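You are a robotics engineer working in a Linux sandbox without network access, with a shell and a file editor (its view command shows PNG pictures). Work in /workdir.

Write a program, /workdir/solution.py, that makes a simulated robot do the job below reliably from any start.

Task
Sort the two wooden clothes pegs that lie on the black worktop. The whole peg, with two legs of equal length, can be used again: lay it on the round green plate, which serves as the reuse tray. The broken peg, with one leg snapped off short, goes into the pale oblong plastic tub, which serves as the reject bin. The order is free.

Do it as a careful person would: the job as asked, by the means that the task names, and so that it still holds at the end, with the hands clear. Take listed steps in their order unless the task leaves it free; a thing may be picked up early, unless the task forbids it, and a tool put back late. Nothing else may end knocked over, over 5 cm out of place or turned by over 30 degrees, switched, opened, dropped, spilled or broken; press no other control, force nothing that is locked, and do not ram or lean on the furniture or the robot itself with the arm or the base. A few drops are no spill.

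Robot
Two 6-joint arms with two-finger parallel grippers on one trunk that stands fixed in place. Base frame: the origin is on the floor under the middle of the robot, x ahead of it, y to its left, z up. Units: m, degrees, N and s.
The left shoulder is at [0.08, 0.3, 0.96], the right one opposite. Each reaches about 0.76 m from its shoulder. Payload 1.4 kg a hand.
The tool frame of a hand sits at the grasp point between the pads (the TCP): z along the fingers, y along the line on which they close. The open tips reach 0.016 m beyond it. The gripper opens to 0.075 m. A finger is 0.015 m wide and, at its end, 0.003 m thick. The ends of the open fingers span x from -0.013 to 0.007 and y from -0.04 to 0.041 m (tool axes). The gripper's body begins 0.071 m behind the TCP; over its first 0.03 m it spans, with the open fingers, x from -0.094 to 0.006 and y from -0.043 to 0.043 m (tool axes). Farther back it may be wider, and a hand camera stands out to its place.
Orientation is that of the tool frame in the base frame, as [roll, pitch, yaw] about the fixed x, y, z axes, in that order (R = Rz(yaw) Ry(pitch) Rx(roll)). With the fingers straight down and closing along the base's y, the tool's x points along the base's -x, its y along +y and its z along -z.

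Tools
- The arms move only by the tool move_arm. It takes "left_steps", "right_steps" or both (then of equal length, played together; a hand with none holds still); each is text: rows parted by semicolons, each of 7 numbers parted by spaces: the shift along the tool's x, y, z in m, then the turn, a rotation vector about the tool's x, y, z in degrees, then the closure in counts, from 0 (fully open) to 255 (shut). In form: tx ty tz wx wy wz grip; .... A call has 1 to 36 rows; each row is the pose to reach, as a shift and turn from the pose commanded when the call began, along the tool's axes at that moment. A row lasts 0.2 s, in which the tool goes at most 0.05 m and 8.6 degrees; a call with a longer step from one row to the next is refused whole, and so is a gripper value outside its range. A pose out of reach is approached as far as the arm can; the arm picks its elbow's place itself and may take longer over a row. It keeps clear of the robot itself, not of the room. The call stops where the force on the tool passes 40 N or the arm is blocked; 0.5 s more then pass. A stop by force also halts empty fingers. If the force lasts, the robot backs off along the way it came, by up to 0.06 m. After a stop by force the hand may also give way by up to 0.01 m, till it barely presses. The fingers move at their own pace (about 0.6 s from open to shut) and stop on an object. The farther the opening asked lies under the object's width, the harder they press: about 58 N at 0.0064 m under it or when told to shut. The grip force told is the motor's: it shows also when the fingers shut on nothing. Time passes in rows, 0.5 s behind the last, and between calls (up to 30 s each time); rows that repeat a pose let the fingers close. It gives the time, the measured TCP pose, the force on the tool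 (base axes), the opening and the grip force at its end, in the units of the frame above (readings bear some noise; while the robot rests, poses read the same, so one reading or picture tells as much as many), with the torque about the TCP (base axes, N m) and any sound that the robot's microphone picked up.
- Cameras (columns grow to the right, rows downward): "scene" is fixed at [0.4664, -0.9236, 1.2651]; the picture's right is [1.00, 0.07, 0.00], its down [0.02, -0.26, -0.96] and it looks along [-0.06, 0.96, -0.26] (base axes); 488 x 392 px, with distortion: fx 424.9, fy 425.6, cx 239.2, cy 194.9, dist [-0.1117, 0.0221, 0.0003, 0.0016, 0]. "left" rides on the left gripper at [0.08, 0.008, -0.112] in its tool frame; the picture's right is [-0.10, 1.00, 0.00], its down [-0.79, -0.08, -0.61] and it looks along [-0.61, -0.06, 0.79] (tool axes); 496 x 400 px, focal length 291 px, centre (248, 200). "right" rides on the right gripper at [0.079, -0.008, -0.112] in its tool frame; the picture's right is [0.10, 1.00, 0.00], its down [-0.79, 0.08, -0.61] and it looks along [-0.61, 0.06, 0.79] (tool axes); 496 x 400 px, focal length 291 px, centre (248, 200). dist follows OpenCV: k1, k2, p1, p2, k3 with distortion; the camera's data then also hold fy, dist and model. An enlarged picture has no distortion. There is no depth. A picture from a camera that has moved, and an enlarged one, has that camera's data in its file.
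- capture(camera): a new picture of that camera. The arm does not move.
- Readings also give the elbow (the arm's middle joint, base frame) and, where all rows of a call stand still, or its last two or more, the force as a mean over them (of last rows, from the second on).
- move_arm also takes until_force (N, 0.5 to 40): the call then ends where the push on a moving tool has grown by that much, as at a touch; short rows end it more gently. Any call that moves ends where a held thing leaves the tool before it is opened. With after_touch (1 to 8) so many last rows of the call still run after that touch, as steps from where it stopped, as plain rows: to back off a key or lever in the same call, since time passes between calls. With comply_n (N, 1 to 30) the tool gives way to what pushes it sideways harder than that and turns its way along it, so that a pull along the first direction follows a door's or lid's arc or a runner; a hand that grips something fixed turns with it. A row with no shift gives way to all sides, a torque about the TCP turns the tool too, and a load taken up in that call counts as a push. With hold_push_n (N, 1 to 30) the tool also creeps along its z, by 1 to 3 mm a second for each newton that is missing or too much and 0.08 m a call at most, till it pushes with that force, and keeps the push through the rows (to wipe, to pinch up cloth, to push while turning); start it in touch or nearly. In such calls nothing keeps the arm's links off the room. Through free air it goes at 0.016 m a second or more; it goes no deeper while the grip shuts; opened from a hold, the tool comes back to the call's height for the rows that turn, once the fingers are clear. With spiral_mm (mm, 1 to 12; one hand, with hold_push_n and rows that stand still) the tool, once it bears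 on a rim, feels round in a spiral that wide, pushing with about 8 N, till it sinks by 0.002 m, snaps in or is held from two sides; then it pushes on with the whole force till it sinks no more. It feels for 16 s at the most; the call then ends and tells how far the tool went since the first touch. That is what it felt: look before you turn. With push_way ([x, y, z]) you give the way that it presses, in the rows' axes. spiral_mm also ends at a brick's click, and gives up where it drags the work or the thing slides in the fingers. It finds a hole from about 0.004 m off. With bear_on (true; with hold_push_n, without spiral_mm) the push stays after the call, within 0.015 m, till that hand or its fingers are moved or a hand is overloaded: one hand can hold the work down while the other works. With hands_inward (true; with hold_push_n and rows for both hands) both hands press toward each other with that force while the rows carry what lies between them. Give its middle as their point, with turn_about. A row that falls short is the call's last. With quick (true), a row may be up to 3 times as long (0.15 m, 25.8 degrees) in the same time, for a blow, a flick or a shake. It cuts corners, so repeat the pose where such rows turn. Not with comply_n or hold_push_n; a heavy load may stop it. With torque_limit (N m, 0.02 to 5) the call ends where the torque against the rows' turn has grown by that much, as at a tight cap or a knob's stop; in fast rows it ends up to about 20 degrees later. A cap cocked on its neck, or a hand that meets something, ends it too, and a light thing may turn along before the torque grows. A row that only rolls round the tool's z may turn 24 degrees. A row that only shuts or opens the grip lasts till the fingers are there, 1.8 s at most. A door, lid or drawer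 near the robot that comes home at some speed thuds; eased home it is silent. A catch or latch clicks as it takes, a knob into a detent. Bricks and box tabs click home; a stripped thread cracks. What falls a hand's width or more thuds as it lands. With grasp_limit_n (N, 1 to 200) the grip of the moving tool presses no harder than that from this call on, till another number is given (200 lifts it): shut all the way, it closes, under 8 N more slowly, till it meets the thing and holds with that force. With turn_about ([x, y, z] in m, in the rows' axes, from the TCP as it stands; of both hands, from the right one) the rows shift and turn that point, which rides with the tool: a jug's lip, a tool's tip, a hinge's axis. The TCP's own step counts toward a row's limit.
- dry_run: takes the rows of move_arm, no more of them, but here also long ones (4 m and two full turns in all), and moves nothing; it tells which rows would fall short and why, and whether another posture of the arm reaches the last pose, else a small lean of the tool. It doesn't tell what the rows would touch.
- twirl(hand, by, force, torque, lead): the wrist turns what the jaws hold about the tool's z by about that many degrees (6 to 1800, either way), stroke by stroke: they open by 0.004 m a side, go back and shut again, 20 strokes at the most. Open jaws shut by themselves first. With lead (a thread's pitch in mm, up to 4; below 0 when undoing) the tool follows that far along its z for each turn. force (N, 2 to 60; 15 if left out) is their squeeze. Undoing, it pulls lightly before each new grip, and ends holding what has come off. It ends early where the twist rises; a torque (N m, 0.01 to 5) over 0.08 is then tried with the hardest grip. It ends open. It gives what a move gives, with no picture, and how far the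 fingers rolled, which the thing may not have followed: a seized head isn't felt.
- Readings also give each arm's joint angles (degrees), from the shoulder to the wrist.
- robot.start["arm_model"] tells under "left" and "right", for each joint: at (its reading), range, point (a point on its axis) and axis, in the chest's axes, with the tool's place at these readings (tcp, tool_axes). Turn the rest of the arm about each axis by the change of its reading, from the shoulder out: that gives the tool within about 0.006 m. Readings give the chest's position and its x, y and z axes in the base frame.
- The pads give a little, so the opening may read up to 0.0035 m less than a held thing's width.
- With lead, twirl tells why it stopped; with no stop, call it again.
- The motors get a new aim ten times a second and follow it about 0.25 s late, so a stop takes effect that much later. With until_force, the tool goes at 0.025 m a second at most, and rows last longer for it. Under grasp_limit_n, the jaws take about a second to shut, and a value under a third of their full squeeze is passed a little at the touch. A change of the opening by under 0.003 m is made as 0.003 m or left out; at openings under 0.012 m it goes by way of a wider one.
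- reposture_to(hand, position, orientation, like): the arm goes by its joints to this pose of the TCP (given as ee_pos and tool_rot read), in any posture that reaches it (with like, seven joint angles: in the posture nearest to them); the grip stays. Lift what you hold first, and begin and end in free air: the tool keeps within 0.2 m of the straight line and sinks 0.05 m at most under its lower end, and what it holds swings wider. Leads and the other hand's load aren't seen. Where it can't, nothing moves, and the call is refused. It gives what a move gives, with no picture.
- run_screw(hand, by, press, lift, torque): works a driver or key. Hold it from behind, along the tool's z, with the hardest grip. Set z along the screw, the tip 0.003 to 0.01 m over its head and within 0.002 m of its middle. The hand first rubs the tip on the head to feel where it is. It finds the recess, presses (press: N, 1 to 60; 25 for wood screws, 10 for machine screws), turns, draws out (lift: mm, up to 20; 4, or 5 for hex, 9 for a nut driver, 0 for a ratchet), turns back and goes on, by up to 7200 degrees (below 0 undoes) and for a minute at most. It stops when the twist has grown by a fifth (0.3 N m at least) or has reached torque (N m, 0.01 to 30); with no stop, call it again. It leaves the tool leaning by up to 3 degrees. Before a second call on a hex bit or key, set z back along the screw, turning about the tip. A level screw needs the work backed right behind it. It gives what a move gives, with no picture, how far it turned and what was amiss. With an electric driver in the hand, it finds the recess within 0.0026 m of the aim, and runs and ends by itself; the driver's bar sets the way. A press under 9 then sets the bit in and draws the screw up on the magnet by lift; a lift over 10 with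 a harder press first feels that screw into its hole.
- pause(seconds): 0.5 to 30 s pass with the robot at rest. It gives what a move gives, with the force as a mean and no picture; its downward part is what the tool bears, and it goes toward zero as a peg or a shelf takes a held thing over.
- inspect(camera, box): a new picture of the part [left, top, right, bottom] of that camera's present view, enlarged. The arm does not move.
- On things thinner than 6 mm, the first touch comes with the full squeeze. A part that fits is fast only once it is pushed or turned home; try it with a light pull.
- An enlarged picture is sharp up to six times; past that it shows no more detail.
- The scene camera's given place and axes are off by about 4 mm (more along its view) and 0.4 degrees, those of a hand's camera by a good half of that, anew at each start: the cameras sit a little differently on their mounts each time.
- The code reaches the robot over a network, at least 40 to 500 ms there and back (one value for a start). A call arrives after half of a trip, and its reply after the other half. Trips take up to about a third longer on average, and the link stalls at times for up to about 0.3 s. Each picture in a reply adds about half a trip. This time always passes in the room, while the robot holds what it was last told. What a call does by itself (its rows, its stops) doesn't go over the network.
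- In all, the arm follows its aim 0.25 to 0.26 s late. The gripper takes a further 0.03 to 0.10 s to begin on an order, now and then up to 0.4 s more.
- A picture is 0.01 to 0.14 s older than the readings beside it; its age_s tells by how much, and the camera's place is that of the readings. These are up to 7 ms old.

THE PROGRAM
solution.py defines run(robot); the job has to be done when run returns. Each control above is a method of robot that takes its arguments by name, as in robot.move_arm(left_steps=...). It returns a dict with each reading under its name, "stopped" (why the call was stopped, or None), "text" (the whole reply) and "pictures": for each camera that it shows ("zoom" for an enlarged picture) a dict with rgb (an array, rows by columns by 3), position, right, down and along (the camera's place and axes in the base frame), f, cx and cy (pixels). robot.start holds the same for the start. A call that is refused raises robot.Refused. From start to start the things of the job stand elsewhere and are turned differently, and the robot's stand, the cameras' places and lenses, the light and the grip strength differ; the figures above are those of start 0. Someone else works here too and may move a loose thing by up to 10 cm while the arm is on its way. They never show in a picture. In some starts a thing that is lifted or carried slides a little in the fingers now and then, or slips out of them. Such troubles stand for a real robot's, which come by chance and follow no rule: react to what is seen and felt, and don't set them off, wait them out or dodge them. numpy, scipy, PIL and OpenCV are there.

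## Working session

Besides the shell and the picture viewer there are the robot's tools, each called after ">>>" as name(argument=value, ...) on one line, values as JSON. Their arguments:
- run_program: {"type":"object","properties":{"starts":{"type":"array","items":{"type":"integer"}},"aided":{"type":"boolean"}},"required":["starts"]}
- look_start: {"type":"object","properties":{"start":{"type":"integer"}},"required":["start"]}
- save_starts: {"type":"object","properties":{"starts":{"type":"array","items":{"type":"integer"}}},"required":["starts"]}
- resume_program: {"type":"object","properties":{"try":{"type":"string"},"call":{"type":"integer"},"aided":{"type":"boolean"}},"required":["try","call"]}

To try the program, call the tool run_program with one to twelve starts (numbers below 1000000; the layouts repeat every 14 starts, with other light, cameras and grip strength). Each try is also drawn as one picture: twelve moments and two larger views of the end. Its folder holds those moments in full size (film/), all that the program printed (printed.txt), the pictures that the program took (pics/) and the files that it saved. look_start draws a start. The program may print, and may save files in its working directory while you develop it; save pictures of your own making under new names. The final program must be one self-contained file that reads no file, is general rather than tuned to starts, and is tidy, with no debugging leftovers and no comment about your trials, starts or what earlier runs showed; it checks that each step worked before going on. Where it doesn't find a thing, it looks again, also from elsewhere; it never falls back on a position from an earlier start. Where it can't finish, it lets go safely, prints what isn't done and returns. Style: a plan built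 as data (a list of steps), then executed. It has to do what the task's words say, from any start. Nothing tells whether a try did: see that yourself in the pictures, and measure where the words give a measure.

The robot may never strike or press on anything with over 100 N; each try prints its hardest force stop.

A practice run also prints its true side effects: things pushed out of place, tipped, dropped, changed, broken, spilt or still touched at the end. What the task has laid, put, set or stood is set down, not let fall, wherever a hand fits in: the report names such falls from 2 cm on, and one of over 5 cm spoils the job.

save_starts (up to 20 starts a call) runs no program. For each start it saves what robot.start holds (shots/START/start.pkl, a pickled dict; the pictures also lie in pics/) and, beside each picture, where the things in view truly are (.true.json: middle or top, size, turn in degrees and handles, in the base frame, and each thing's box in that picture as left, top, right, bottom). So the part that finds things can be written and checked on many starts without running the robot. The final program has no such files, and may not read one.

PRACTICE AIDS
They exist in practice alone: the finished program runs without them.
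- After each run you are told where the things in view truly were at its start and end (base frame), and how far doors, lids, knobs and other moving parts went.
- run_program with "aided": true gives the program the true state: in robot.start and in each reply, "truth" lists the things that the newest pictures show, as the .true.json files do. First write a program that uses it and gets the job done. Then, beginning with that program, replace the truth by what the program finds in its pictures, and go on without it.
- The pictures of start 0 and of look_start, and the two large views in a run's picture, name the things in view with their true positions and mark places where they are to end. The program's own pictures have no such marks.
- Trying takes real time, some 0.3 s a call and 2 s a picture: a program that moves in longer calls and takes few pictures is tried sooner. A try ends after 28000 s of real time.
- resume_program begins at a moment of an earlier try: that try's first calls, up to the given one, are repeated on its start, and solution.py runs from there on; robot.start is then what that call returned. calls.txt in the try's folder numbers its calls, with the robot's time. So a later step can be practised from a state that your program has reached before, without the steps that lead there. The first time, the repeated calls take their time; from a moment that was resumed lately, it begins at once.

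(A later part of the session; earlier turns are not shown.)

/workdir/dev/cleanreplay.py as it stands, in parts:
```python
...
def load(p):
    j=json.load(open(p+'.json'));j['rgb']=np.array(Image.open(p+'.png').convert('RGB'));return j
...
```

View /workdir/dev/v.png

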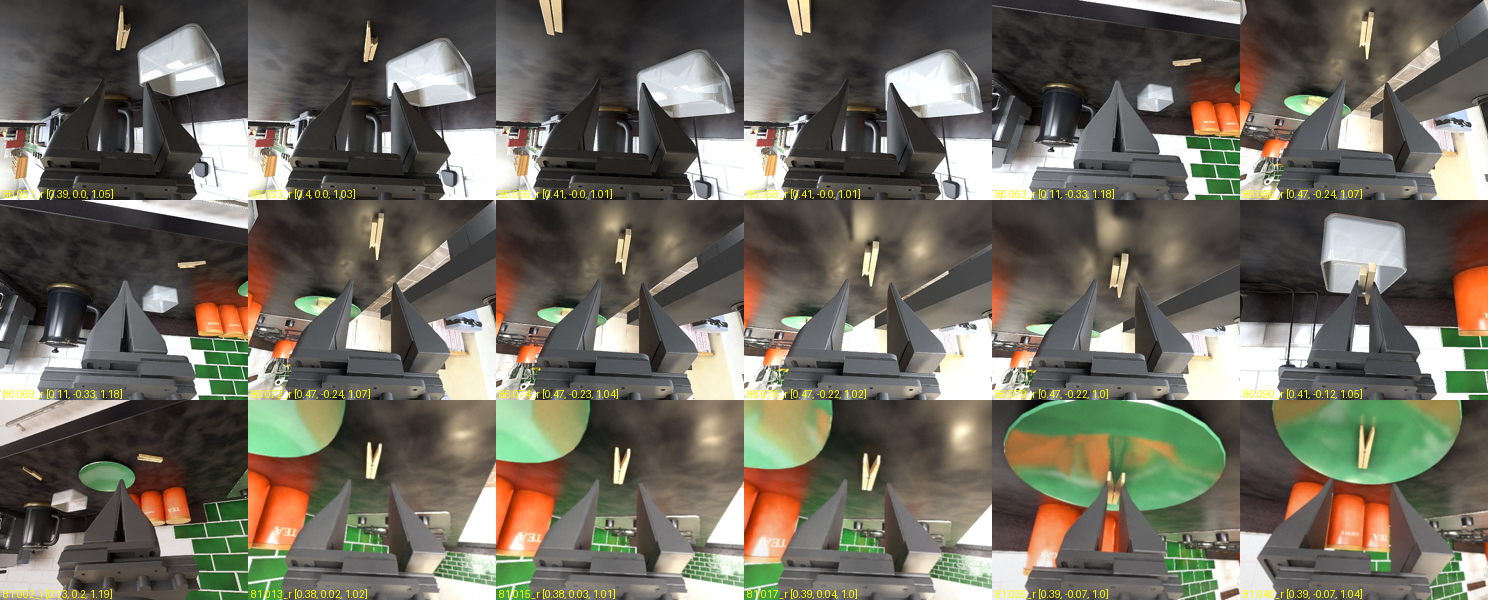

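>>> run_program(starts=[90,91,92,93,94,95,96,97,98,99,100,101], aided=false)

```text
start 90: the program ran to its end; ended at 136 s after 76 calls; force stops 0; side effects: none; picture: runs/028_start90/film.png
truly, at the start (base frame, m): wooden clothes peg middle [0.374, 0.197, 0.914], turned -90.0 degrees; side plate top [0.465, 0.022, 0.915], turned 80.0 degrees; broken clothes peg middle [0.391, -0.249, 0.915], turned 101.0 degrees; empty food tub middle [0.516, -0.285, 0.94], turned 93.0 degrees; hob front left knob middle [0.46, 0.35, 0.93], turned to 0.0 degrees (shut 0.0, open 160.0); double oven main temperature dial middle [0.35, 0.425, 0.798], turned to 0.0 degrees (shut 0.0, open 260.0); hob back left knob middle [0.577, 0.35, 0.93], turned to 0.0 degrees (shut 0.0, open 160.0); double oven main function dial middle [0.35, 0.525, 0.798], turned to 0.0 degrees (shut 0.0, open 180.0); side plate middle [0.465, 0.022, 0.921], turned 80.0 degrees; wooden canister lid middle [0.7, 0.206, 1.034], turned -90.0 degrees; orange canister middle [0.7, 0.206, 0.971], turned -76.0 degrees; wooden canister lid middle [0.7, 0.107, 1.034], turned -90.0 degrees; orange canister middle [0.7, 0.107, 0.971], turned -76.0 degrees
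truly, at the end (base frame, m): wooden clothes peg middle [0.461, 0.023, 0.919], turned -36.0 degrees; side plate top [0.465, 0.022, 0.915], turned 80.0 degrees; broken clothes peg middle [0.514, -0.285, 0.919], turned 141.0 degrees; empty food tub middle [0.516, -0.285, 0.94], turned 93.0 degrees; hob front left knob middle [0.46, 0.35, 0.93], turned to 0.0 degrees (shut 0.0, open 160.0); hob back left knob middle [0.577, 0.35, 0.93], turned to 0.0 degrees (shut 0.0, open 160.0); side plate middle [0.465, 0.022, 0.921], turned 80.0 degrees
truly, parts that move: hob front left knob turns from 0 (shut) to 160 (open) degrees: 0 at the start, 0 to 0 on the way, 0 at the end; double oven main temperature dial turns from 0 (shut) to 260 (open) degrees: 0 at the start, 0 to 0 on the way, 0 at the end; hob back left knob turns from 0 (shut) to 160 (open) degrees: 0 at the start, 0 to 0 on the way, 0 at the end; double oven main function dial turns from 0 (shut) to 180 (open) degrees: 0 at the start, 0 to 0 on the way, 0 at the end; hob back right knob turns from 0 (shut) to 160 (open) degrees: 0 at the start, 0 to 0 on the way, 0 at the end; pan top drawer slides from 0 (shut) to 445 (open) mm: 0 at the start, 0 to 0 on the way, 0 at the end; kettle switch turns from 0 (shut) to 14 (open) degrees: 0 at the start, 0 to 0 on the way, 0 at the end
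Done: the whole peg to the plate.
Done: the broken peg to the tub.

start 91: the program ran to its end; ended at 173 s after 89 calls; force stops 0; side effects: none; picture: runs/028_start91/film.png
truly, at the start (base frame, m): wooden clothes peg middle [0.424, 0.221, 0.914], turned -171.0 degrees; side plate top [0.505, 0.088, 0.915], turned 173.0 degrees; broken clothes peg middle [0.355, -0.293, 0.915], turned -76.0 degrees; empty food tub middle [0.47, -0.139, 0.94], turned 84.0 degrees; hob front left knob middle [0.46, 0.4, 0.93], turned to 0.0 degrees (shut 0.0, open 160.0); double oven main temperature dial middle [0.35, 0.475, 0.798], turned to 0.0 degrees (shut 0.0, open 260.0); hob back left knob middle [0.577, 0.4, 0.93], turned to 0.0 degrees (shut 0.0, open 160.0); side plate middle [0.505, 0.088, 0.921], turned 173.0 degrees; double oven main function dial middle [0.35, 0.575, 0.798], turned to 0.0 degrees (shut 0.0, open 180.0); wooden canister lid middle [0.7, 0.262, 1.034], turned -90.0 degrees; orange canister middle [0.7, 0.262, 0.971], turned -76.0 degrees; wooden canister lid middle [0.7, 0.163, 1.034], turned -90.0 degrees; orange canister middle [0.7, 0.163, 0.971], turned -76.0 degrees
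truly, at the end (base frame, m): wooden clothes peg middle [0.508, 0.09, 0.919], turned 154.0 degrees; side plate top [0.505, 0.088, 0.915], turned 173.0 degrees; broken clothes peg middle [0.468, -0.139, 0.919], turned 81.0 degrees; empty food tub middle [0.47, -0.139, 0.94], turned 84.0 degrees; hob front left knob middle [0.46, 0.4, 0.93], turned to 0.0 degrees (shut 0.0, open 160.0); hob back left knob middle [0.577, 0.4, 0.93], turned to 0.0 degrees (shut 0.0, open 160.0); side plate middle [0.505, 0.088, 0.921], turned 173.0 degrees
truly, parts that move: hob front left knob turns from 0 (shut) to 160 (open) degrees: 0 at the start, 0 to 0 on the way, 0 at the end; double oven main temperature dial turns from 0 (shut) to 260 (open) degrees: 0 at the start, 0 to 0 on the way, 0 at the end; hob back left knob turns from 0 (shut) to 160 (open) degrees: 0 at the start, 0 to 0 on the way, 0 at the end; double oven main function dial turns from 0 (shut) to 180 (open) degrees: 0 at the start, 0 to 0 on the way, 0 at the end; hob back right knob turns from 0 (shut) to 160 (open) degrees: 0 at the start, 0 to 0 on the way, 0 at the end; pan top drawer slides from 0 (shut) to 445 (open) mm: 0 at the start, 0 to 0 on the way, 0 at the end; hob front right knob turns from 0 (shut) to 160 (open) degrees: 0 at the start, 0 to 0 on the way, 0 at the end; kettle lid turns from 0 (shut) to 82 (open) degrees: -0 at the start, -0 to -0 on the way, -0 at the end
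pick: the peg is no longer where the hand is going
Done: the whole peg to the plate.
Done: the broken peg to the tub.

start 92: the program ran to its end; ended at 161 s after 77 calls; force stops 0; side effects: none; picture: runs/028_start92/film.png
truly, at the start (base frame, m): wooden clothes peg middle [0.535, 0.195, 0.914], turned 17.0 degrees; side plate top [0.472, -0.006, 0.915], turned -97.0 degrees; broken clothes peg middle [0.383, -0.21, 0.915], turned -128.0 degrees; empty food tub middle [0.517, -0.205, 0.94], turned 134.0 degrees; side plate middle [0.472, -0.006, 0.921], turned -97.0 degrees; wooden canister lid middle [0.7, 0.176, 1.034], turned -90.0 degrees; orange canister middle [0.7, 0.176, 0.971], turned -76.0 degrees; pan top drawer middle [0.569, 0.141, 0.744], slid to 0.0 (shut 0.0, open 0.445); steel frothing jug middle [0.636, -0.583, 0.993], turned -90.0 degrees; brew head seal middle [0.64, -0.603, 1.103], slid to 0.0 (shut 0.0, open 0.012); brew head clamp lever middle [0.655, -0.513, 1.182], turned to 0.0 degrees (shut 0.0, open 80.0)
truly, at the end (base frame, m): wooden clothes peg middle [0.475, -0.011, 0.919], turned -37.0 degrees; side plate top [0.472, -0.006, 0.915], turned -97.0 degrees; broken clothes peg middle [0.514, -0.206, 0.919], turned 132.0 degrees; empty food tub middle [0.515, -0.207, 0.94], turned 134.0 degrees; espresso machine power button middle [0.576, -0.561, 1.162], slid to -0.0 (shut 0.0, open 0.003); side plate middle [0.472, -0.006, 0.921], turned -97.0 degrees; espresso machine single shot button middle [0.576, -0.603, 1.162], slid to -0.0 (shut 0.0, open 0.003)
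truly, parts that move: pan top drawer slides from 0 (shut) to 445 (open) mm: 0 at the start, 0 to 0 on the way, 0 at the end; brew head seal slides from 0 (shut) to 12 (open) mm: 0 at the start, 0 to 0 on the way, 0 at the end; brew head clamp lever turns from 0 (shut) to 80 (open) degrees: 0 at the start, 0 to 0 on the way, 0 at the end; hob front left knob turns from 0 (shut) to 160 (open) degrees: 0 at the start, 0 to 0 on the way, 0 at the end; espresso machine power button slides from 0 (shut) to 3 (open) mm: -0 at the start, -0 to -0 on the way, -0 at the end; espresso machine single shot button slides from 0 (shut) to 3 (open) mm: -0 at the start, -0 to -0 on the way, -0 at the end; kettle lid turns from 0 (shut) to 82 (open) degrees: -0 at the start, -0 to -0 on the way, -0 at the end; kettle switch turns from 0 (shut) to 14 (open) degrees: 0 at the start, 0 to 0 on the way, 0 at the end
Done: the whole peg to the plate.
Done: the broken peg to the tub.

start 93: the program ran to its end; ended at 138 s after 78 calls; force stops 0; side effects: none; picture: runs/028_start93/film.png
truly, at the start (base frame, m): wooden clothes peg middle [0.487, 0.142, 0.914], turned 72.0 degrees; side plate top [0.52, -0.044, 0.915], turned -90.0 degrees; broken clothes peg middle [0.401, -0.26, 0.915], turned -61.0 degrees; empty food tub middle [0.521, -0.272, 0.94], turned 175.0 degrees; hob front left knob middle [0.46, 0.55, 0.93], turned to 0.0 degrees (shut 0.0, open 160.0); hob back left knob middle [0.577, 0.55, 0.93], turned to 0.0 degrees (shut 0.0, open 160.0); side plate middle [0.52, -0.044, 0.921], turned -90.0 degrees
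truly, at the end (base frame, m): wooden clothes peg middle [0.523, -0.045, 0.919], turned 143.0 degrees; side plate top [0.52, -0.044, 0.915], turned -90.0 degrees; broken clothes peg middle [0.518, -0.272, 0.919], turned -7.0 degrees; empty food tub middle [0.521, -0.272, 0.94], turned 175.0 degrees; hob front left knob middle [0.46, 0.55, 0.93], turned to 0.0 degrees (shut 0.0, open 160.0); side plate middle [0.52, -0.044, 0.921], turned -90.0 degrees
truly, parts that move: hob front left knob turns from 0 (shut) to 160 (open) degrees: 0 at the start, 0 to 0 on the way, 0 at the end; hob back left knob turns from 0 (shut) to 160 (open) degrees: 0 at the start, 0 to 0 on the way, 0 at the end; pan top drawer slides from 0 (shut) to 445 (open) mm: 0 at the start, 0 to 0 on the way, 0 at the end; hob back right knob turns from 0 (shut) to 160 (open) degrees: 0 at the start, 0 to 0 on the way, 0 at the end; kettle switch turns from 0 (shut) to 14 (open) degrees: 0 at the start, 0 to 0 on the way, 0 at the end; kettle lid turns from 0 (shut) to 82 (open) degrees: -0 at the start, -0 to -0 on the way, -0 at the end
Done: the whole peg to the plate.
Done: the broken peg to the tub.

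start 94: the program ran to its end; ended at 133 s after 78 calls; force stops 0; side effects: none; picture: runs/028_start94/film.png
truly, at the start (base frame, m): wooden clothes peg middle [0.508, 0.109, 0.914], turned 137.0 degrees; side plate top [0.504, -0.077, 0.915], turned -176.0 degrees; broken clothes peg middle [0.367, -0.223, 0.915], turned -53.0 degrees; empty food tub middle [0.509, -0.343, 0.94], turned -133.0 degrees; hob front left knob middle [0.46, 0.45, 0.93], turned to 0.0 degrees (shut 0.0, open 160.0); double oven main temperature dial middle [0.35, 0.525, 0.798], turned to 0.0 degrees (shut 0.0, open 260.0); wooden canister lid middle [0.7, 0.109, 1.035], turned -90.0 degrees; side plate middle [0.504, -0.077, 0.921], turned -176.0 degrees; orange canister middle [0.7, 0.109, 0.971], turned -76.0 degrees
truly, at the end (base frame, m): wooden clothes peg middle [0.512, -0.079, 0.919], turned 140.0 degrees; side plate top [0.504, -0.077, 0.915], turned -176.0 degrees; broken clothes peg middle [0.506, -0.342, 0.919], turned 45.0 degrees; empty food tub middle [0.509, -0.342, 0.94], turned -133.0 degrees; hob front left knob middle [0.46, 0.45, 0.93], turned to 0.0 degrees (shut 0.0, open 160.0); side plate middle [0.504, -0.077, 0.921], turned -176.0 degrees; hob back left knob middle [0.577, 0.45, 0.93], turned to 0.0 degrees (shut 0.0, open 160.0)
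truly, parts that move: hob front left knob turns from 0 (shut) to 160 (open) degrees: 0 at the start, 0 to 0 on the way, 0 at the end; double oven main temperature dial turns from 0 (shut) to 260 (open) degrees: 0 at the start, 0 to 0 on the way, 0 at the end; hob back left knob turns from 0 (shut) to 160 (open) degrees: 0 at the start, 0 to 0 on the way, 0 at the end; pan top drawer slides from 0 (shut) to 445 (open) mm: 0 at the start, 0 to 0 on the way, 0 at the end; hob back right knob turns from 0 (shut) to 160 (open) degrees: 0 at the start, 0 to 0 on the way, 0 at the end; kettle lid turns from 0 (shut) to 82 (open) degrees: -0 at the start, -0 to -0 on the way, -0 at the end; kettle switch turns from 0 (shut) to 14 (open) degrees: 0 at the start, 0 to 0 on the way, 0 at the end; brew head clamp lever turns from 0 (shut) to 80 (open) degrees: 0 at the start, 0 to 0 on the way, 0 at the end
Done: the whole peg to the plate.
Done: the broken peg to the tub.

start 95: the program ran to its end; ended at 121 s after 75 calls; force stops 0; side effects: none; picture: runs/028_start95/film.png
truly, at the start (base frame, m): wooden clothes peg middle [0.472, 0.159, 0.914], turned -122.0 degrees; side plate top [0.514, 0.003, 0.915], turned -92.0 degrees; broken clothes peg middle [0.418, -0.225, 0.915], turned 175.0 degrees; empty food tub middle [0.611, -0.226, 0.94], turned -84.0 degrees; hob front left knob middle [0.46, 0.5, 0.93], turned to 0.0 degrees (shut 0.0, open 160.0); double oven main temperature dial middle [0.35, 0.575, 0.798], turned to 0.0 degrees (shut 0.0, open 260.0); side plate middle [0.514, 0.003, 0.921], turned -92.0 degrees; wooden canister lid middle [0.738, 0.216, 1.034], turned -90.0 degrees; orange canister middle [0.738, 0.216, 0.971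], turned -76.0 degrees
truly, at the end (base frame, m): wooden clothes peg middle [0.526, 0.012, 0.919], turned -146.0 degrees; side plate top [0.514, 0.003, 0.915], turned -92.0 degrees; broken clothes peg middle [0.607, -0.229, 0.919], turned -172.0 degrees; empty food tub middle [0.613, -0.229, 0.94], turned -83.0 degrees; hob front left knob middle [0.46, 0.5, 0.93], turned to 0.0 degrees (shut 0.0, open 160.0); hob back left knob middle [0.577, 0.5, 0.93], turned to 0.0 degrees (shut 0.0, open 160.0)
truly, parts that move: hob front left knob turns from 0 (shut) to 160 (open) degrees: 0 at the start, 0 to 0 on the way, 0 at the end; double oven main temperature dial turns from 0 (shut) to 260 (open) degrees: 0 at the start, 0 to 0 on the way, 0 at the end; hob back left knob turns from 0 (shut) to 160 (open) degrees: 0 at the start, 0 to 0 on the way, 0 at the end; pan top drawer slides from 0 (shut) to 445 (open) mm: 0 at the start, 0 to 0 on the way, 0 at the end; hob back right knob turns from 0 (shut) to 160 (open) degrees: 0 at the start, 0 to 0 on the way, 0 at the end; kettle lid turns from 0 (shut) to 82 (open) degrees: -0 at the start, -0 to -0 on the way, -0 at the end; kettle switch turns from 0 (shut) to 14 (open) degrees: 0 at the start, 0 to 0 on the way, 0 at the end
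Done: the whole peg to the plate.
Done: the broken peg to the tub.

start 96: the program ran to its end; ended at 123 s after 76 calls; force stops 0; side effects: none; picture: runs/028_start96/film.png
truly, at the start (base frame, m): wooden clothes peg middle [0.362, 0.198, 0.914], turned 2.0 degrees; side plate top [0.499, 0.031, 0.915], turned 177.0 degrees; broken clothes peg middle [0.378, -0.205, 0.915], turned -16.0 degrees; empty food tub middle [0.526, -0.184, 0.94], turned -18.0 degrees; double oven main temperature dial middle [0.35, 0.425, 0.798], turned to 0.0 degrees (shut 0.0, open 260.0); double oven main function dial middle [0.35, 0.525, 0.798], turned to 0.0 degrees (shut 0.0, open 180.0); hob front left knob middle [0.46, 0.35, 0.93], turned to 0.0 degrees (shut 0.0, open 160.0); hob back left knob middle [0.577, 0.35, 0.93], turned to 0.0 degrees (shut 0.0, open 160.0); double oven top function dial middle [0.35, 0.775, 0.798], turned to 0.0 degrees (shut 0.0, open 180.0)
truly, at the end (base frame, m): wooden clothes peg middle [0.499, 0.031, 0.919], turned -32.0 degrees; side plate top [0.499, 0.031, 0.915], turned 177.0 degrees; broken clothes peg middle [0.522, -0.181, 0.919], turned -17.0 degrees; empty food tub middle [0.528, -0.18, 0.94], turned -19.0 degrees; hob front left knob middle [0.46, 0.35, 0.93], turned to 0.0 degrees (shut 0.0, open 160.0); hob back left knob middle [0.577, 0.35, 0.93], turned to 0.0 degrees (shut 0.0, open 160.0); side plate middle [0.499, 0.031, 0.921], turned 177.0 degrees
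truly, parts that move: double oven main temperature dial turns from 0 (shut) to 260 (open) degrees: 0 at the start, 0 to 0 on the way, 0 at the end; double oven main function dial turns from 0 (shut) to 180 (open) degrees: 0 at the start, 0 to 0 on the way, 0 at the end; hob front left knob turns from 0 (shut) to 160 (open) degrees: 0 at the start, 0 to 0 on the way, 0 at the end; hob back left knob turns from 0 (shut) to 160 (open) degrees: 0 at the start, 0 to 0 on the way, 0 at the end; double oven top function dial turns from 0 (shut) to 180 (open) degrees: 0 at the start, 0 to 0 on the way, 0 at the end; hob back right knob turns from 0 (shut) to 160 (open) degrees: 0 at the start, 0 to 0 on the way, 0 at the end; pan top drawer slides from 0 (shut) to 445 (open) mm: 0 at the start, 0 to 0 on the way, 0 at the end
Done: the whole peg to the plate.
Done: the broken peg to the tub.

start 97: the program ran to its end; ended at 155 s after 89 calls; force stops 0; side effects: none; picture: runs/028_start97/film.png
truly, at the start (base frame, m): wooden clothes peg middle [0.401, 0.164, 0.914], turned -75.0 degrees; side plate top [0.574, 0.204, 0.915], turned -84.0 degrees; broken clothes peg middle [0.413, -0.082, 0.915], turned -103.0 degrees; empty food tub middle [0.547, -0.194, 0.94], turned 165.0 degrees; side plate middle [0.574, 0.204, 0.921], turned -84.0 degrees; pan top drawer middle [0.619, 0.091, 0.744], slid to 0.0 (shut 0.0, open 0.445)
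truly, at the end (base frame, m): wooden clothes peg middle [0.574, 0.205, 0.919], turned -10.0 degrees; side plate top [0.574, 0.204, 0.915], turned -84.0 degrees; broken clothes peg middle [0.548, -0.193, 0.919], turned 163.0 degrees; empty food tub middle [0.547, -0.194, 0.94], turned 165.0 degrees; side plate middle [0.574, 0.204, 0.921], turned -84.0 degrees; hob front left knob middle [0.51, 0.6, 0.93], turned to 0.0 degrees (shut 0.0, open 160.0)
truly, parts that move: pan top drawer slides from 0 (shut) to 445 (open) mm: 0 at the start, 0 to 0 on the way, 0 at the end; hob front left knob turns from 0 (shut) to 160 (open) degrees: 0 at the start, 0 to 0 on the way, 0 at the end; hob back left knob turns from 0 (shut) to 160 (open) degrees: 0 at the start, 0 to 0 on the way, 0 at the end; kettle lid turns from 0 (shut) to 82 (open) degrees: -0 at the start, -0 to -0 on the way, -0 at the end; kettle switch turns from 0 (shut) to 14 (open) degrees: 0 at the start, 0 to 0 on the way, 0 at the end
pick: the whole peg is not where it was seen
Done: the whole peg to the plate.
Done: the broken peg to the tub.

start 98: the program ran to its end; ended at 123 s after 77 calls; force stops 0; side effects: none; picture: runs/028_start98/film.png
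truly, at the start (base frame, m): wooden clothes peg middle [0.433, 0.091, 0.914], turned 162.0 degrees; side plate top [0.52, -0.061, 0.915], turned -90.0 degrees; broken clothes peg middle [0.43, -0.386, 0.915], turned -17.0 degrees; empty food tub middle [0.416, -0.242, 0.94], turned -102.0 degrees; hob front left knob middle [0.46, 0.4, 0.93], turned to 0.0 degrees (shut 0.0, open 160.0); double oven main temperature dial middle [0.35, 0.475, 0.798], turned to 0.0 degrees (shut 0.0, open 260.0); hob back left knob middle [0.577, 0.4, 0.93], turned to 0.0 degrees (shut 0.0, open 160.0); double oven main function dial middle [0.35, 0.575, 0.798], turned to 0.0 degrees (shut 0.0, open 180.0); hob back right knob middle [0.693, 0.4, 0.93], turned to 0.0 degrees (shut 0.0, open 160.0); side plate middle [0.52, -0.061, 0.921], turned -90.0 degrees
truly, at the end (base frame, m): wooden clothes peg middle [0.522, -0.063, 0.919], turned 142.0 degrees; side plate top [0.52, -0.061, 0.915], turned -90.0 degrees; broken clothes peg middle [0.413, -0.242, 0.919], turned 78.0 degrees; empty food tub middle [0.411, -0.241, 0.94], turned -103.0 degrees; hob front left knob middle [0.46, 0.4, 0.93], turned to 0.0 degrees (shut 0.0, open 160.0); hob back left knob middle [0.577, 0.4, 0.93], turned to 0.0 degrees (shut 0.0, open 160.0); side plate middle [0.52, -0.061, 0.921], turned -90.0 degrees
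truly, parts that move: hob front left knob turns from 0 (shut) to 160 (open) degrees: 0 at the start, 0 to 0 on the way, 0 at the end; double oven main temperature dial turns from 0 (shut) to 260 (open) degrees: 0 at the start, 0 to 0 on the way, 0 at the end; hob back left knob turns from 0 (shut) to 160 (open) degrees: 0 at the start, 0 to 0 on the way, 0 at the end; double oven main function dial turns from 0 (shut) to 180 (open) degrees: 0 at the start, 0 to 0 on the way, 0 at the end; hob back right knob turns from 0 (shut) to 160 (open) degrees: 0 at the start, 0 to 0 on the way, 0 at the end; pan top drawer slides from 0 (shut) to 445 (open) mm: 0 at the start, 0 to 0 on the way, 0 at the end; kettle lid turns from 0 (shut) to 82 (open) degrees: -0 at the start, -0 to -0 on the way, -0 at the end; kettle switch turns from 0 (shut) to 14 (open) degrees: 0 at the start, 0 to 0 on the way, 0 at the end
Done: the whole peg to the plate.
Done: the broken peg to the tub.

start 99: the program ran to its end; ended at 144 s after 87 calls; force stops 0; side effects: none; picture: runs/028_start99/film.png
truly, at the start (base frame, m): wooden clothes peg middle [0.404, 0.22, 0.914], turned 144.0 degrees; side plate top [0.558, 0.044, 0.915], turned 99.0 degrees; broken clothes peg middle [0.413, -0.227, 0.915], turned -20.0 degrees; empty food tub middle [0.553, -0.203, 0.94], turned -149.0 degrees; side plate middle [0.558, 0.044, 0.921], turned 99.0 degrees; pan top drawer middle [0.619, 0.091, 0.744], slid to 0.0 (shut 0.0, open 0.445)
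truly, at the end (base frame, m): wooden clothes peg middle [0.56, 0.043, 0.919], turned 153.0 degrees; side plate top [0.558, 0.044, 0.915], turned 100.0 degrees; broken clothes peg middle [0.55, -0.204, 0.919], turned 31.0 degrees; empty food tub middle [0.553, -0.203, 0.94], turned -149.0 degrees; hob front left knob middle [0.51, 0.6, 0.93], turned to 0.0 degrees (shut 0.0, open 160.0)
truly, parts that move: pan top drawer slides from 0 (shut) to 445 (open) mm: 0 at the start, 0 to 0 on the way, 0 at the end; hob front left knob turns from 0 (shut) to 160 (open) degrees: 0 at the start, 0 to 0 on the way, 0 at the end; hob back left knob turns from 0 (shut) to 160 (open) degrees: 0 at the start, 0 to 0 on the way, 0 at the end; pan middle drawer slides from 0 (shut) to 445 (open) mm: 0 at the start, 0 to 0 on the way, 0 at the end; kettle lid turns from 0 (shut) to 82 (open) degrees: -0 at the start, -0 to -0 on the way, -0 at the end; espresso machine power button slides from 0 (shut) to 3 (open) mm: -0 at the start, -0 to -0 on the way, -0 at the end; brew head clamp lever turns from 0 (shut) to 80 (open) degrees: 0 at the start, 0 to 0 on the way, 0 at the end; kettle switch turns from 0 (shut) to 14 (open) degrees: 0 at the start, 0 to 0 on the way, 0 at the end
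pick: the peg is no longer where the hand is going
Done: the whole peg to the plate.
Done: the broken peg to the tub.

start 100: the program ran to its end; ended at 175 s after 89 calls; force stops 0; side effects: none; picture: runs/028_start100/film.png
truly, at the start (base frame, m): wooden clothes peg middle [0.442, 0.388, 0.914], turned 80.0 degrees; side plate top [0.442, 0.198, 0.915], turned -168.0 degrees; broken clothes peg middle [0.503, -0.131, 0.915], turned 121.0 degrees; empty food tub middle [0.618, -0.119, 0.94], turned 173.0 degrees; hob front left knob middle [0.46, 0.5, 0.93], turned to 0.0 degrees (shut 0.0, open 160.0); double oven main temperature dial middle [0.35, 0.575, 0.798], turned to 0.0 degrees (shut 0.0, open 260.0); double oven main function dial middle [0.35, 0.675, 0.798], turned to 0.0 degrees (shut 0.0, open 180.0); hob back left knob middle [0.577, 0.5, 0.93], turned to 0.0 degrees (shut 0.0, open 160.0); side plate middle [0.442, 0.198, 0.921], turned -168.0 degrees
truly, at the end (base frame, m): wooden clothes peg middle [0.446, 0.195, 0.919], turned -16.0 degrees; side plate top [0.442, 0.198, 0.915], turned -168.0 degrees; broken clothes peg middle [0.619, -0.119, 0.919], turned 179.0 degrees; empty food tub middle [0.618, -0.119, 0.94], turned 173.0 degrees; side plate middle [0.442, 0.198, 0.921], turned -168.0 degrees; hob front left knob middle [0.46, 0.5, 0.93], turned to 0.0 degrees (shut 0.0, open 160.0); hob back left knob middle [0.577, 0.5, 0.93], turned to 0.0 degrees (shut 0.0, open 160.0)
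truly, parts that move: hob front left knob turns from 0 (shut) to 160 (open) degrees: 0 at the start, 0 to 0 on the way, 0 at the end; double oven main temperature dial turns from 0 (shut) to 260 (open) degrees: 0 at the start, 0 to 0 on the way, 0 at the end; double oven main function dial turns from 0 (shut) to 180 (open) degrees: 0 at the start, 0 to 0 on the way, 0 at the end; hob back left knob turns from 0 (shut) to 160 (open) degrees: 0 at the start, 0 to 0 on the way, 0 at the end; hob back right knob turns from 0 (shut) to 160 (open) degrees: 0 at the start, 0 to 0 on the way, 0 at the end; hob front right knob turns from 0 (shut) to 160 (open) degrees: 0 at the start, 0 to 0 on the way, 0 at the end; pan top drawer slides from 0 (shut) to 445 (open) mm: 0 at the start, 0 to 0 on the way, 0 at the end; kettle lid turns from 0 (shut) to 82 (open) degrees: -0 at the start, -0 to -0 on the way, -0 at the end
pick: the peg is no longer where the hand is going
Done: the whole peg to the plate.
Done: the broken peg to the tub.

start 101: the program ran to its end; ended at 134 s after 82 calls; force stops 0; side effects: none; picture: runs/028_start101/film.png
truly, at the start (base frame, m): wooden clothes peg middle [0.552, 0.269, 0.914], turned 94.0 degrees; side plate top [0.467, 0.055, 0.915], turned -79.0 degrees; broken clothes peg middle [0.451, -0.118, 0.915], turned -7.0 degrees; empty food tub middle [0.554, -0.231, 0.94], turned 0.0 degrees; side plate middle [0.467, 0.055, 0.921], turned -79.0 degrees; hob front left knob middle [0.51, 0.6, 0.93], turned to 0.0 degrees (shut 0.0, open 160.0); pan top drawer middle [0.619, 0.091, 0.744], slid to 0.0 (shut 0.0, open 0.445); hob back left knob middle [0.627, 0.6, 0.93], turned to 0.0 degrees (shut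 0.0, open 160.0)
truly, at the end (base frame, m): wooden clothes peg middle [0.469, 0.056, 0.919], turned 150.0 degrees; side plate top [0.467, 0.055, 0.915], turned -79.0 degrees; broken clothes peg middle [0.551, -0.231, 0.919], turned -2.0 degrees; empty food tub middle [0.554, -0.23, 0.94], turned 0.0 degrees; side plate middle [0.467, 0.055, 0.921], turned -79.0 degrees; hob front left knob middle [0.51, 0.6, 0.93], turned to 0.0 degrees (shut 0.0, open 160.0)
truly, parts that move: hob front left knob turns from 0 (shut) to 160 (open) degrees: 0 at the start, 0 to 0 on the way, 0 at the end; pan top drawer slides from 0 (shut) to 445 (open) mm: 0 at the start, 0 to 0 on the way, 0 at the end; hob back left knob turns from 0 (shut) to 160 (open) degrees: 0 at the start, 0 to 0 on the way, 0 at the end; hob back right knob turns from 0 (shut) to 160 (open) degrees: 0 at the start, 0 to 0 on the way, 0 at the end; pan middle drawer slides from 0 (shut) to 445 (open) mm: 0 at the start, 0 to 0 on the way, 0 at the end; kettle lid turns from 0 (shut) to 82 (open) degrees: -0 at the start, -0 to -0 on the way, -0 at the end; kettle switch turns from 0 (shut) to 14 (open) degrees: 0 at the start, 0 to 0 on the way, 0 at the end
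Done: the whole peg to the plate.
Done: the broken peg to the tub.
```

```bash
cd /workdir && md5sum solution.py runs/027_start78/solution.py runs/028_start101/solution.py && python - <<'E'
from PIL import Image, ImageDraw
import json, os
def pics(r): return ['runs/%s/pics/%s'%(r,f) for f in sorted(os.listdir('runs/%s/pics'%r)) if f.endswith('png') and not f.startswith('000')]
for s in (91,97,99,100):
    print(s,' '.join('%d:%s%.2f'%(i,os.path.basename(p)[4],json.load(open(p[:-4]+'.json'))['position'][2]) for i,p in enumerate(pics('028_start%d'%s))))
E
grep -n -i -E "truth|open\(|pickle|imwrite|\.save|TODO|debug" solution.py; python -m pyflakes solution.py 2>&1 | head -5
```

```text
080115019715fcbdeaf8da79454208ca  solution.py
080115019715fcbdeaf8da79454208ca  runs/027_start78/solution.py
080115019715fcbdeaf8da79454208ca  runs/028_start101/solution.py
91 0:l1.19 1:l1.18 2:r1.19 3:r1.19 4:l1.06 5:l1.05 6:l1.03 7:l1.06 8:l1.05 9:l1.03 10:l1.02 11:l1.02 12:l1.06 13:l1.18 14:r1.10 15:r1.19 16:r1.10 17:r1.08 18:r1.06 19:r1.18 20:r1.07 21:r1.05 22:r1.03 23:r1.11 24:r1.11 25:r1.08 26:r1.06 27:r1.04 28:r1.02 29:r1.12 30:r1.19 31:r1.18 32:l1.18 33:l1.18
97 0:l1.19 1:l1.18 2:r1.19 3:r1.18 4:l1.05 5:l1.05 6:l1.18 7:l1.05 8:l1.03 9:l1.02 10:l1.04 11:l1.04 12:l1.02 13:l1.00 14:l1.00 15:l1.04 16:l1.18 17:r1.10 18:r1.18 19:r1.10 20:r1.08 21:r1.05 22:r1.04 23:r1.09 24:r1.09 25:r1.07 26:r1.05 27:r1.03 28:r1.02 29:r1.09 30:r1.19 31:r1.18 32:l1.18 33:l1.18
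99 0:l1.19 1:l1.18 2:r1.19 3:r1.18 4:l1.05 5:l1.03 6:l1.02 7:l1.03 8:l1.03 9:l1.02 10:l1.00 11:l1.00 12:l1.03 13:l1.18 14:r1.10 15:r1.08 16:r1.06 17:r1.18 18:r1.09 19:r1.07 20:r1.04 21:r1.02 22:r1.08 23:r1.08 24:r1.05 25:r1.03 26:r1.01 27:r1.00 28:r1.09 29:r1.19 30:r1.18 31:l1.18 32:l1.18
100 0:l1.19 1:l1.18 2:r1.19 3:r1.18 4:l1.07 5:l1.05 6:l1.04 7:l1.06 8:l1.06 9:l1.04 10:l1.03 11:l1.02 12:l1.07 13:l1.18 14:r1.05 15:r1.03 16:r1.02 17:r1.02 18:r1.18 19:r1.06 20:r1.04 21:r1.02 22:r0.99 23:r1.05 24:r1.05 25:r1.03 26:r1.01 27:r1.00 28:r0.98 29:r1.05 30:r1.19 31:r1.18 32:l1.18 33:l1.18
python3.13: No module named pyflakes
```

```bash
cd /workdir && python - <<'E'
from PIL import Image, ImageDraw
import json, os
def pics(r): return ['runs/%s/pics/%s'%(r,f) for f in sorted(os.listdir('runs/%s/pics'%r)) if f.endswith('png') and not f.startswith('000')]
sel={91:(16,17,18),97:(1,4,6),99:(14,15,16),100:(14,15,16)}
W,H=248,200;S=Image.new('RGB',(W*6,H*2));k=0
for s,ids in sel.items():
    P=pics('028_start%d'%s)
    for i in ids:
        im=Image.open(P[i]).convert('RGB').resize((W,H));ImageDraw.Draw(im).text((3,H-12),'%d #%d'%(s,i),fill='yellow')
        S.paste(im,(W*(k%6),H*(k//6)));k+=1
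S.save('dev/v.png')
E
```

```text
(no output)
```

View /workdir/dev/v.png

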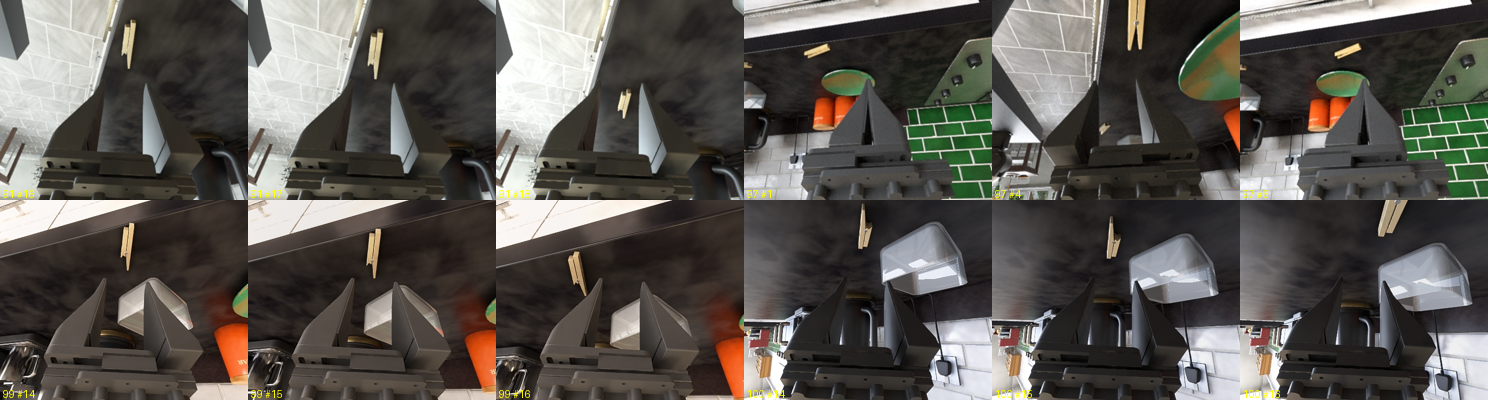

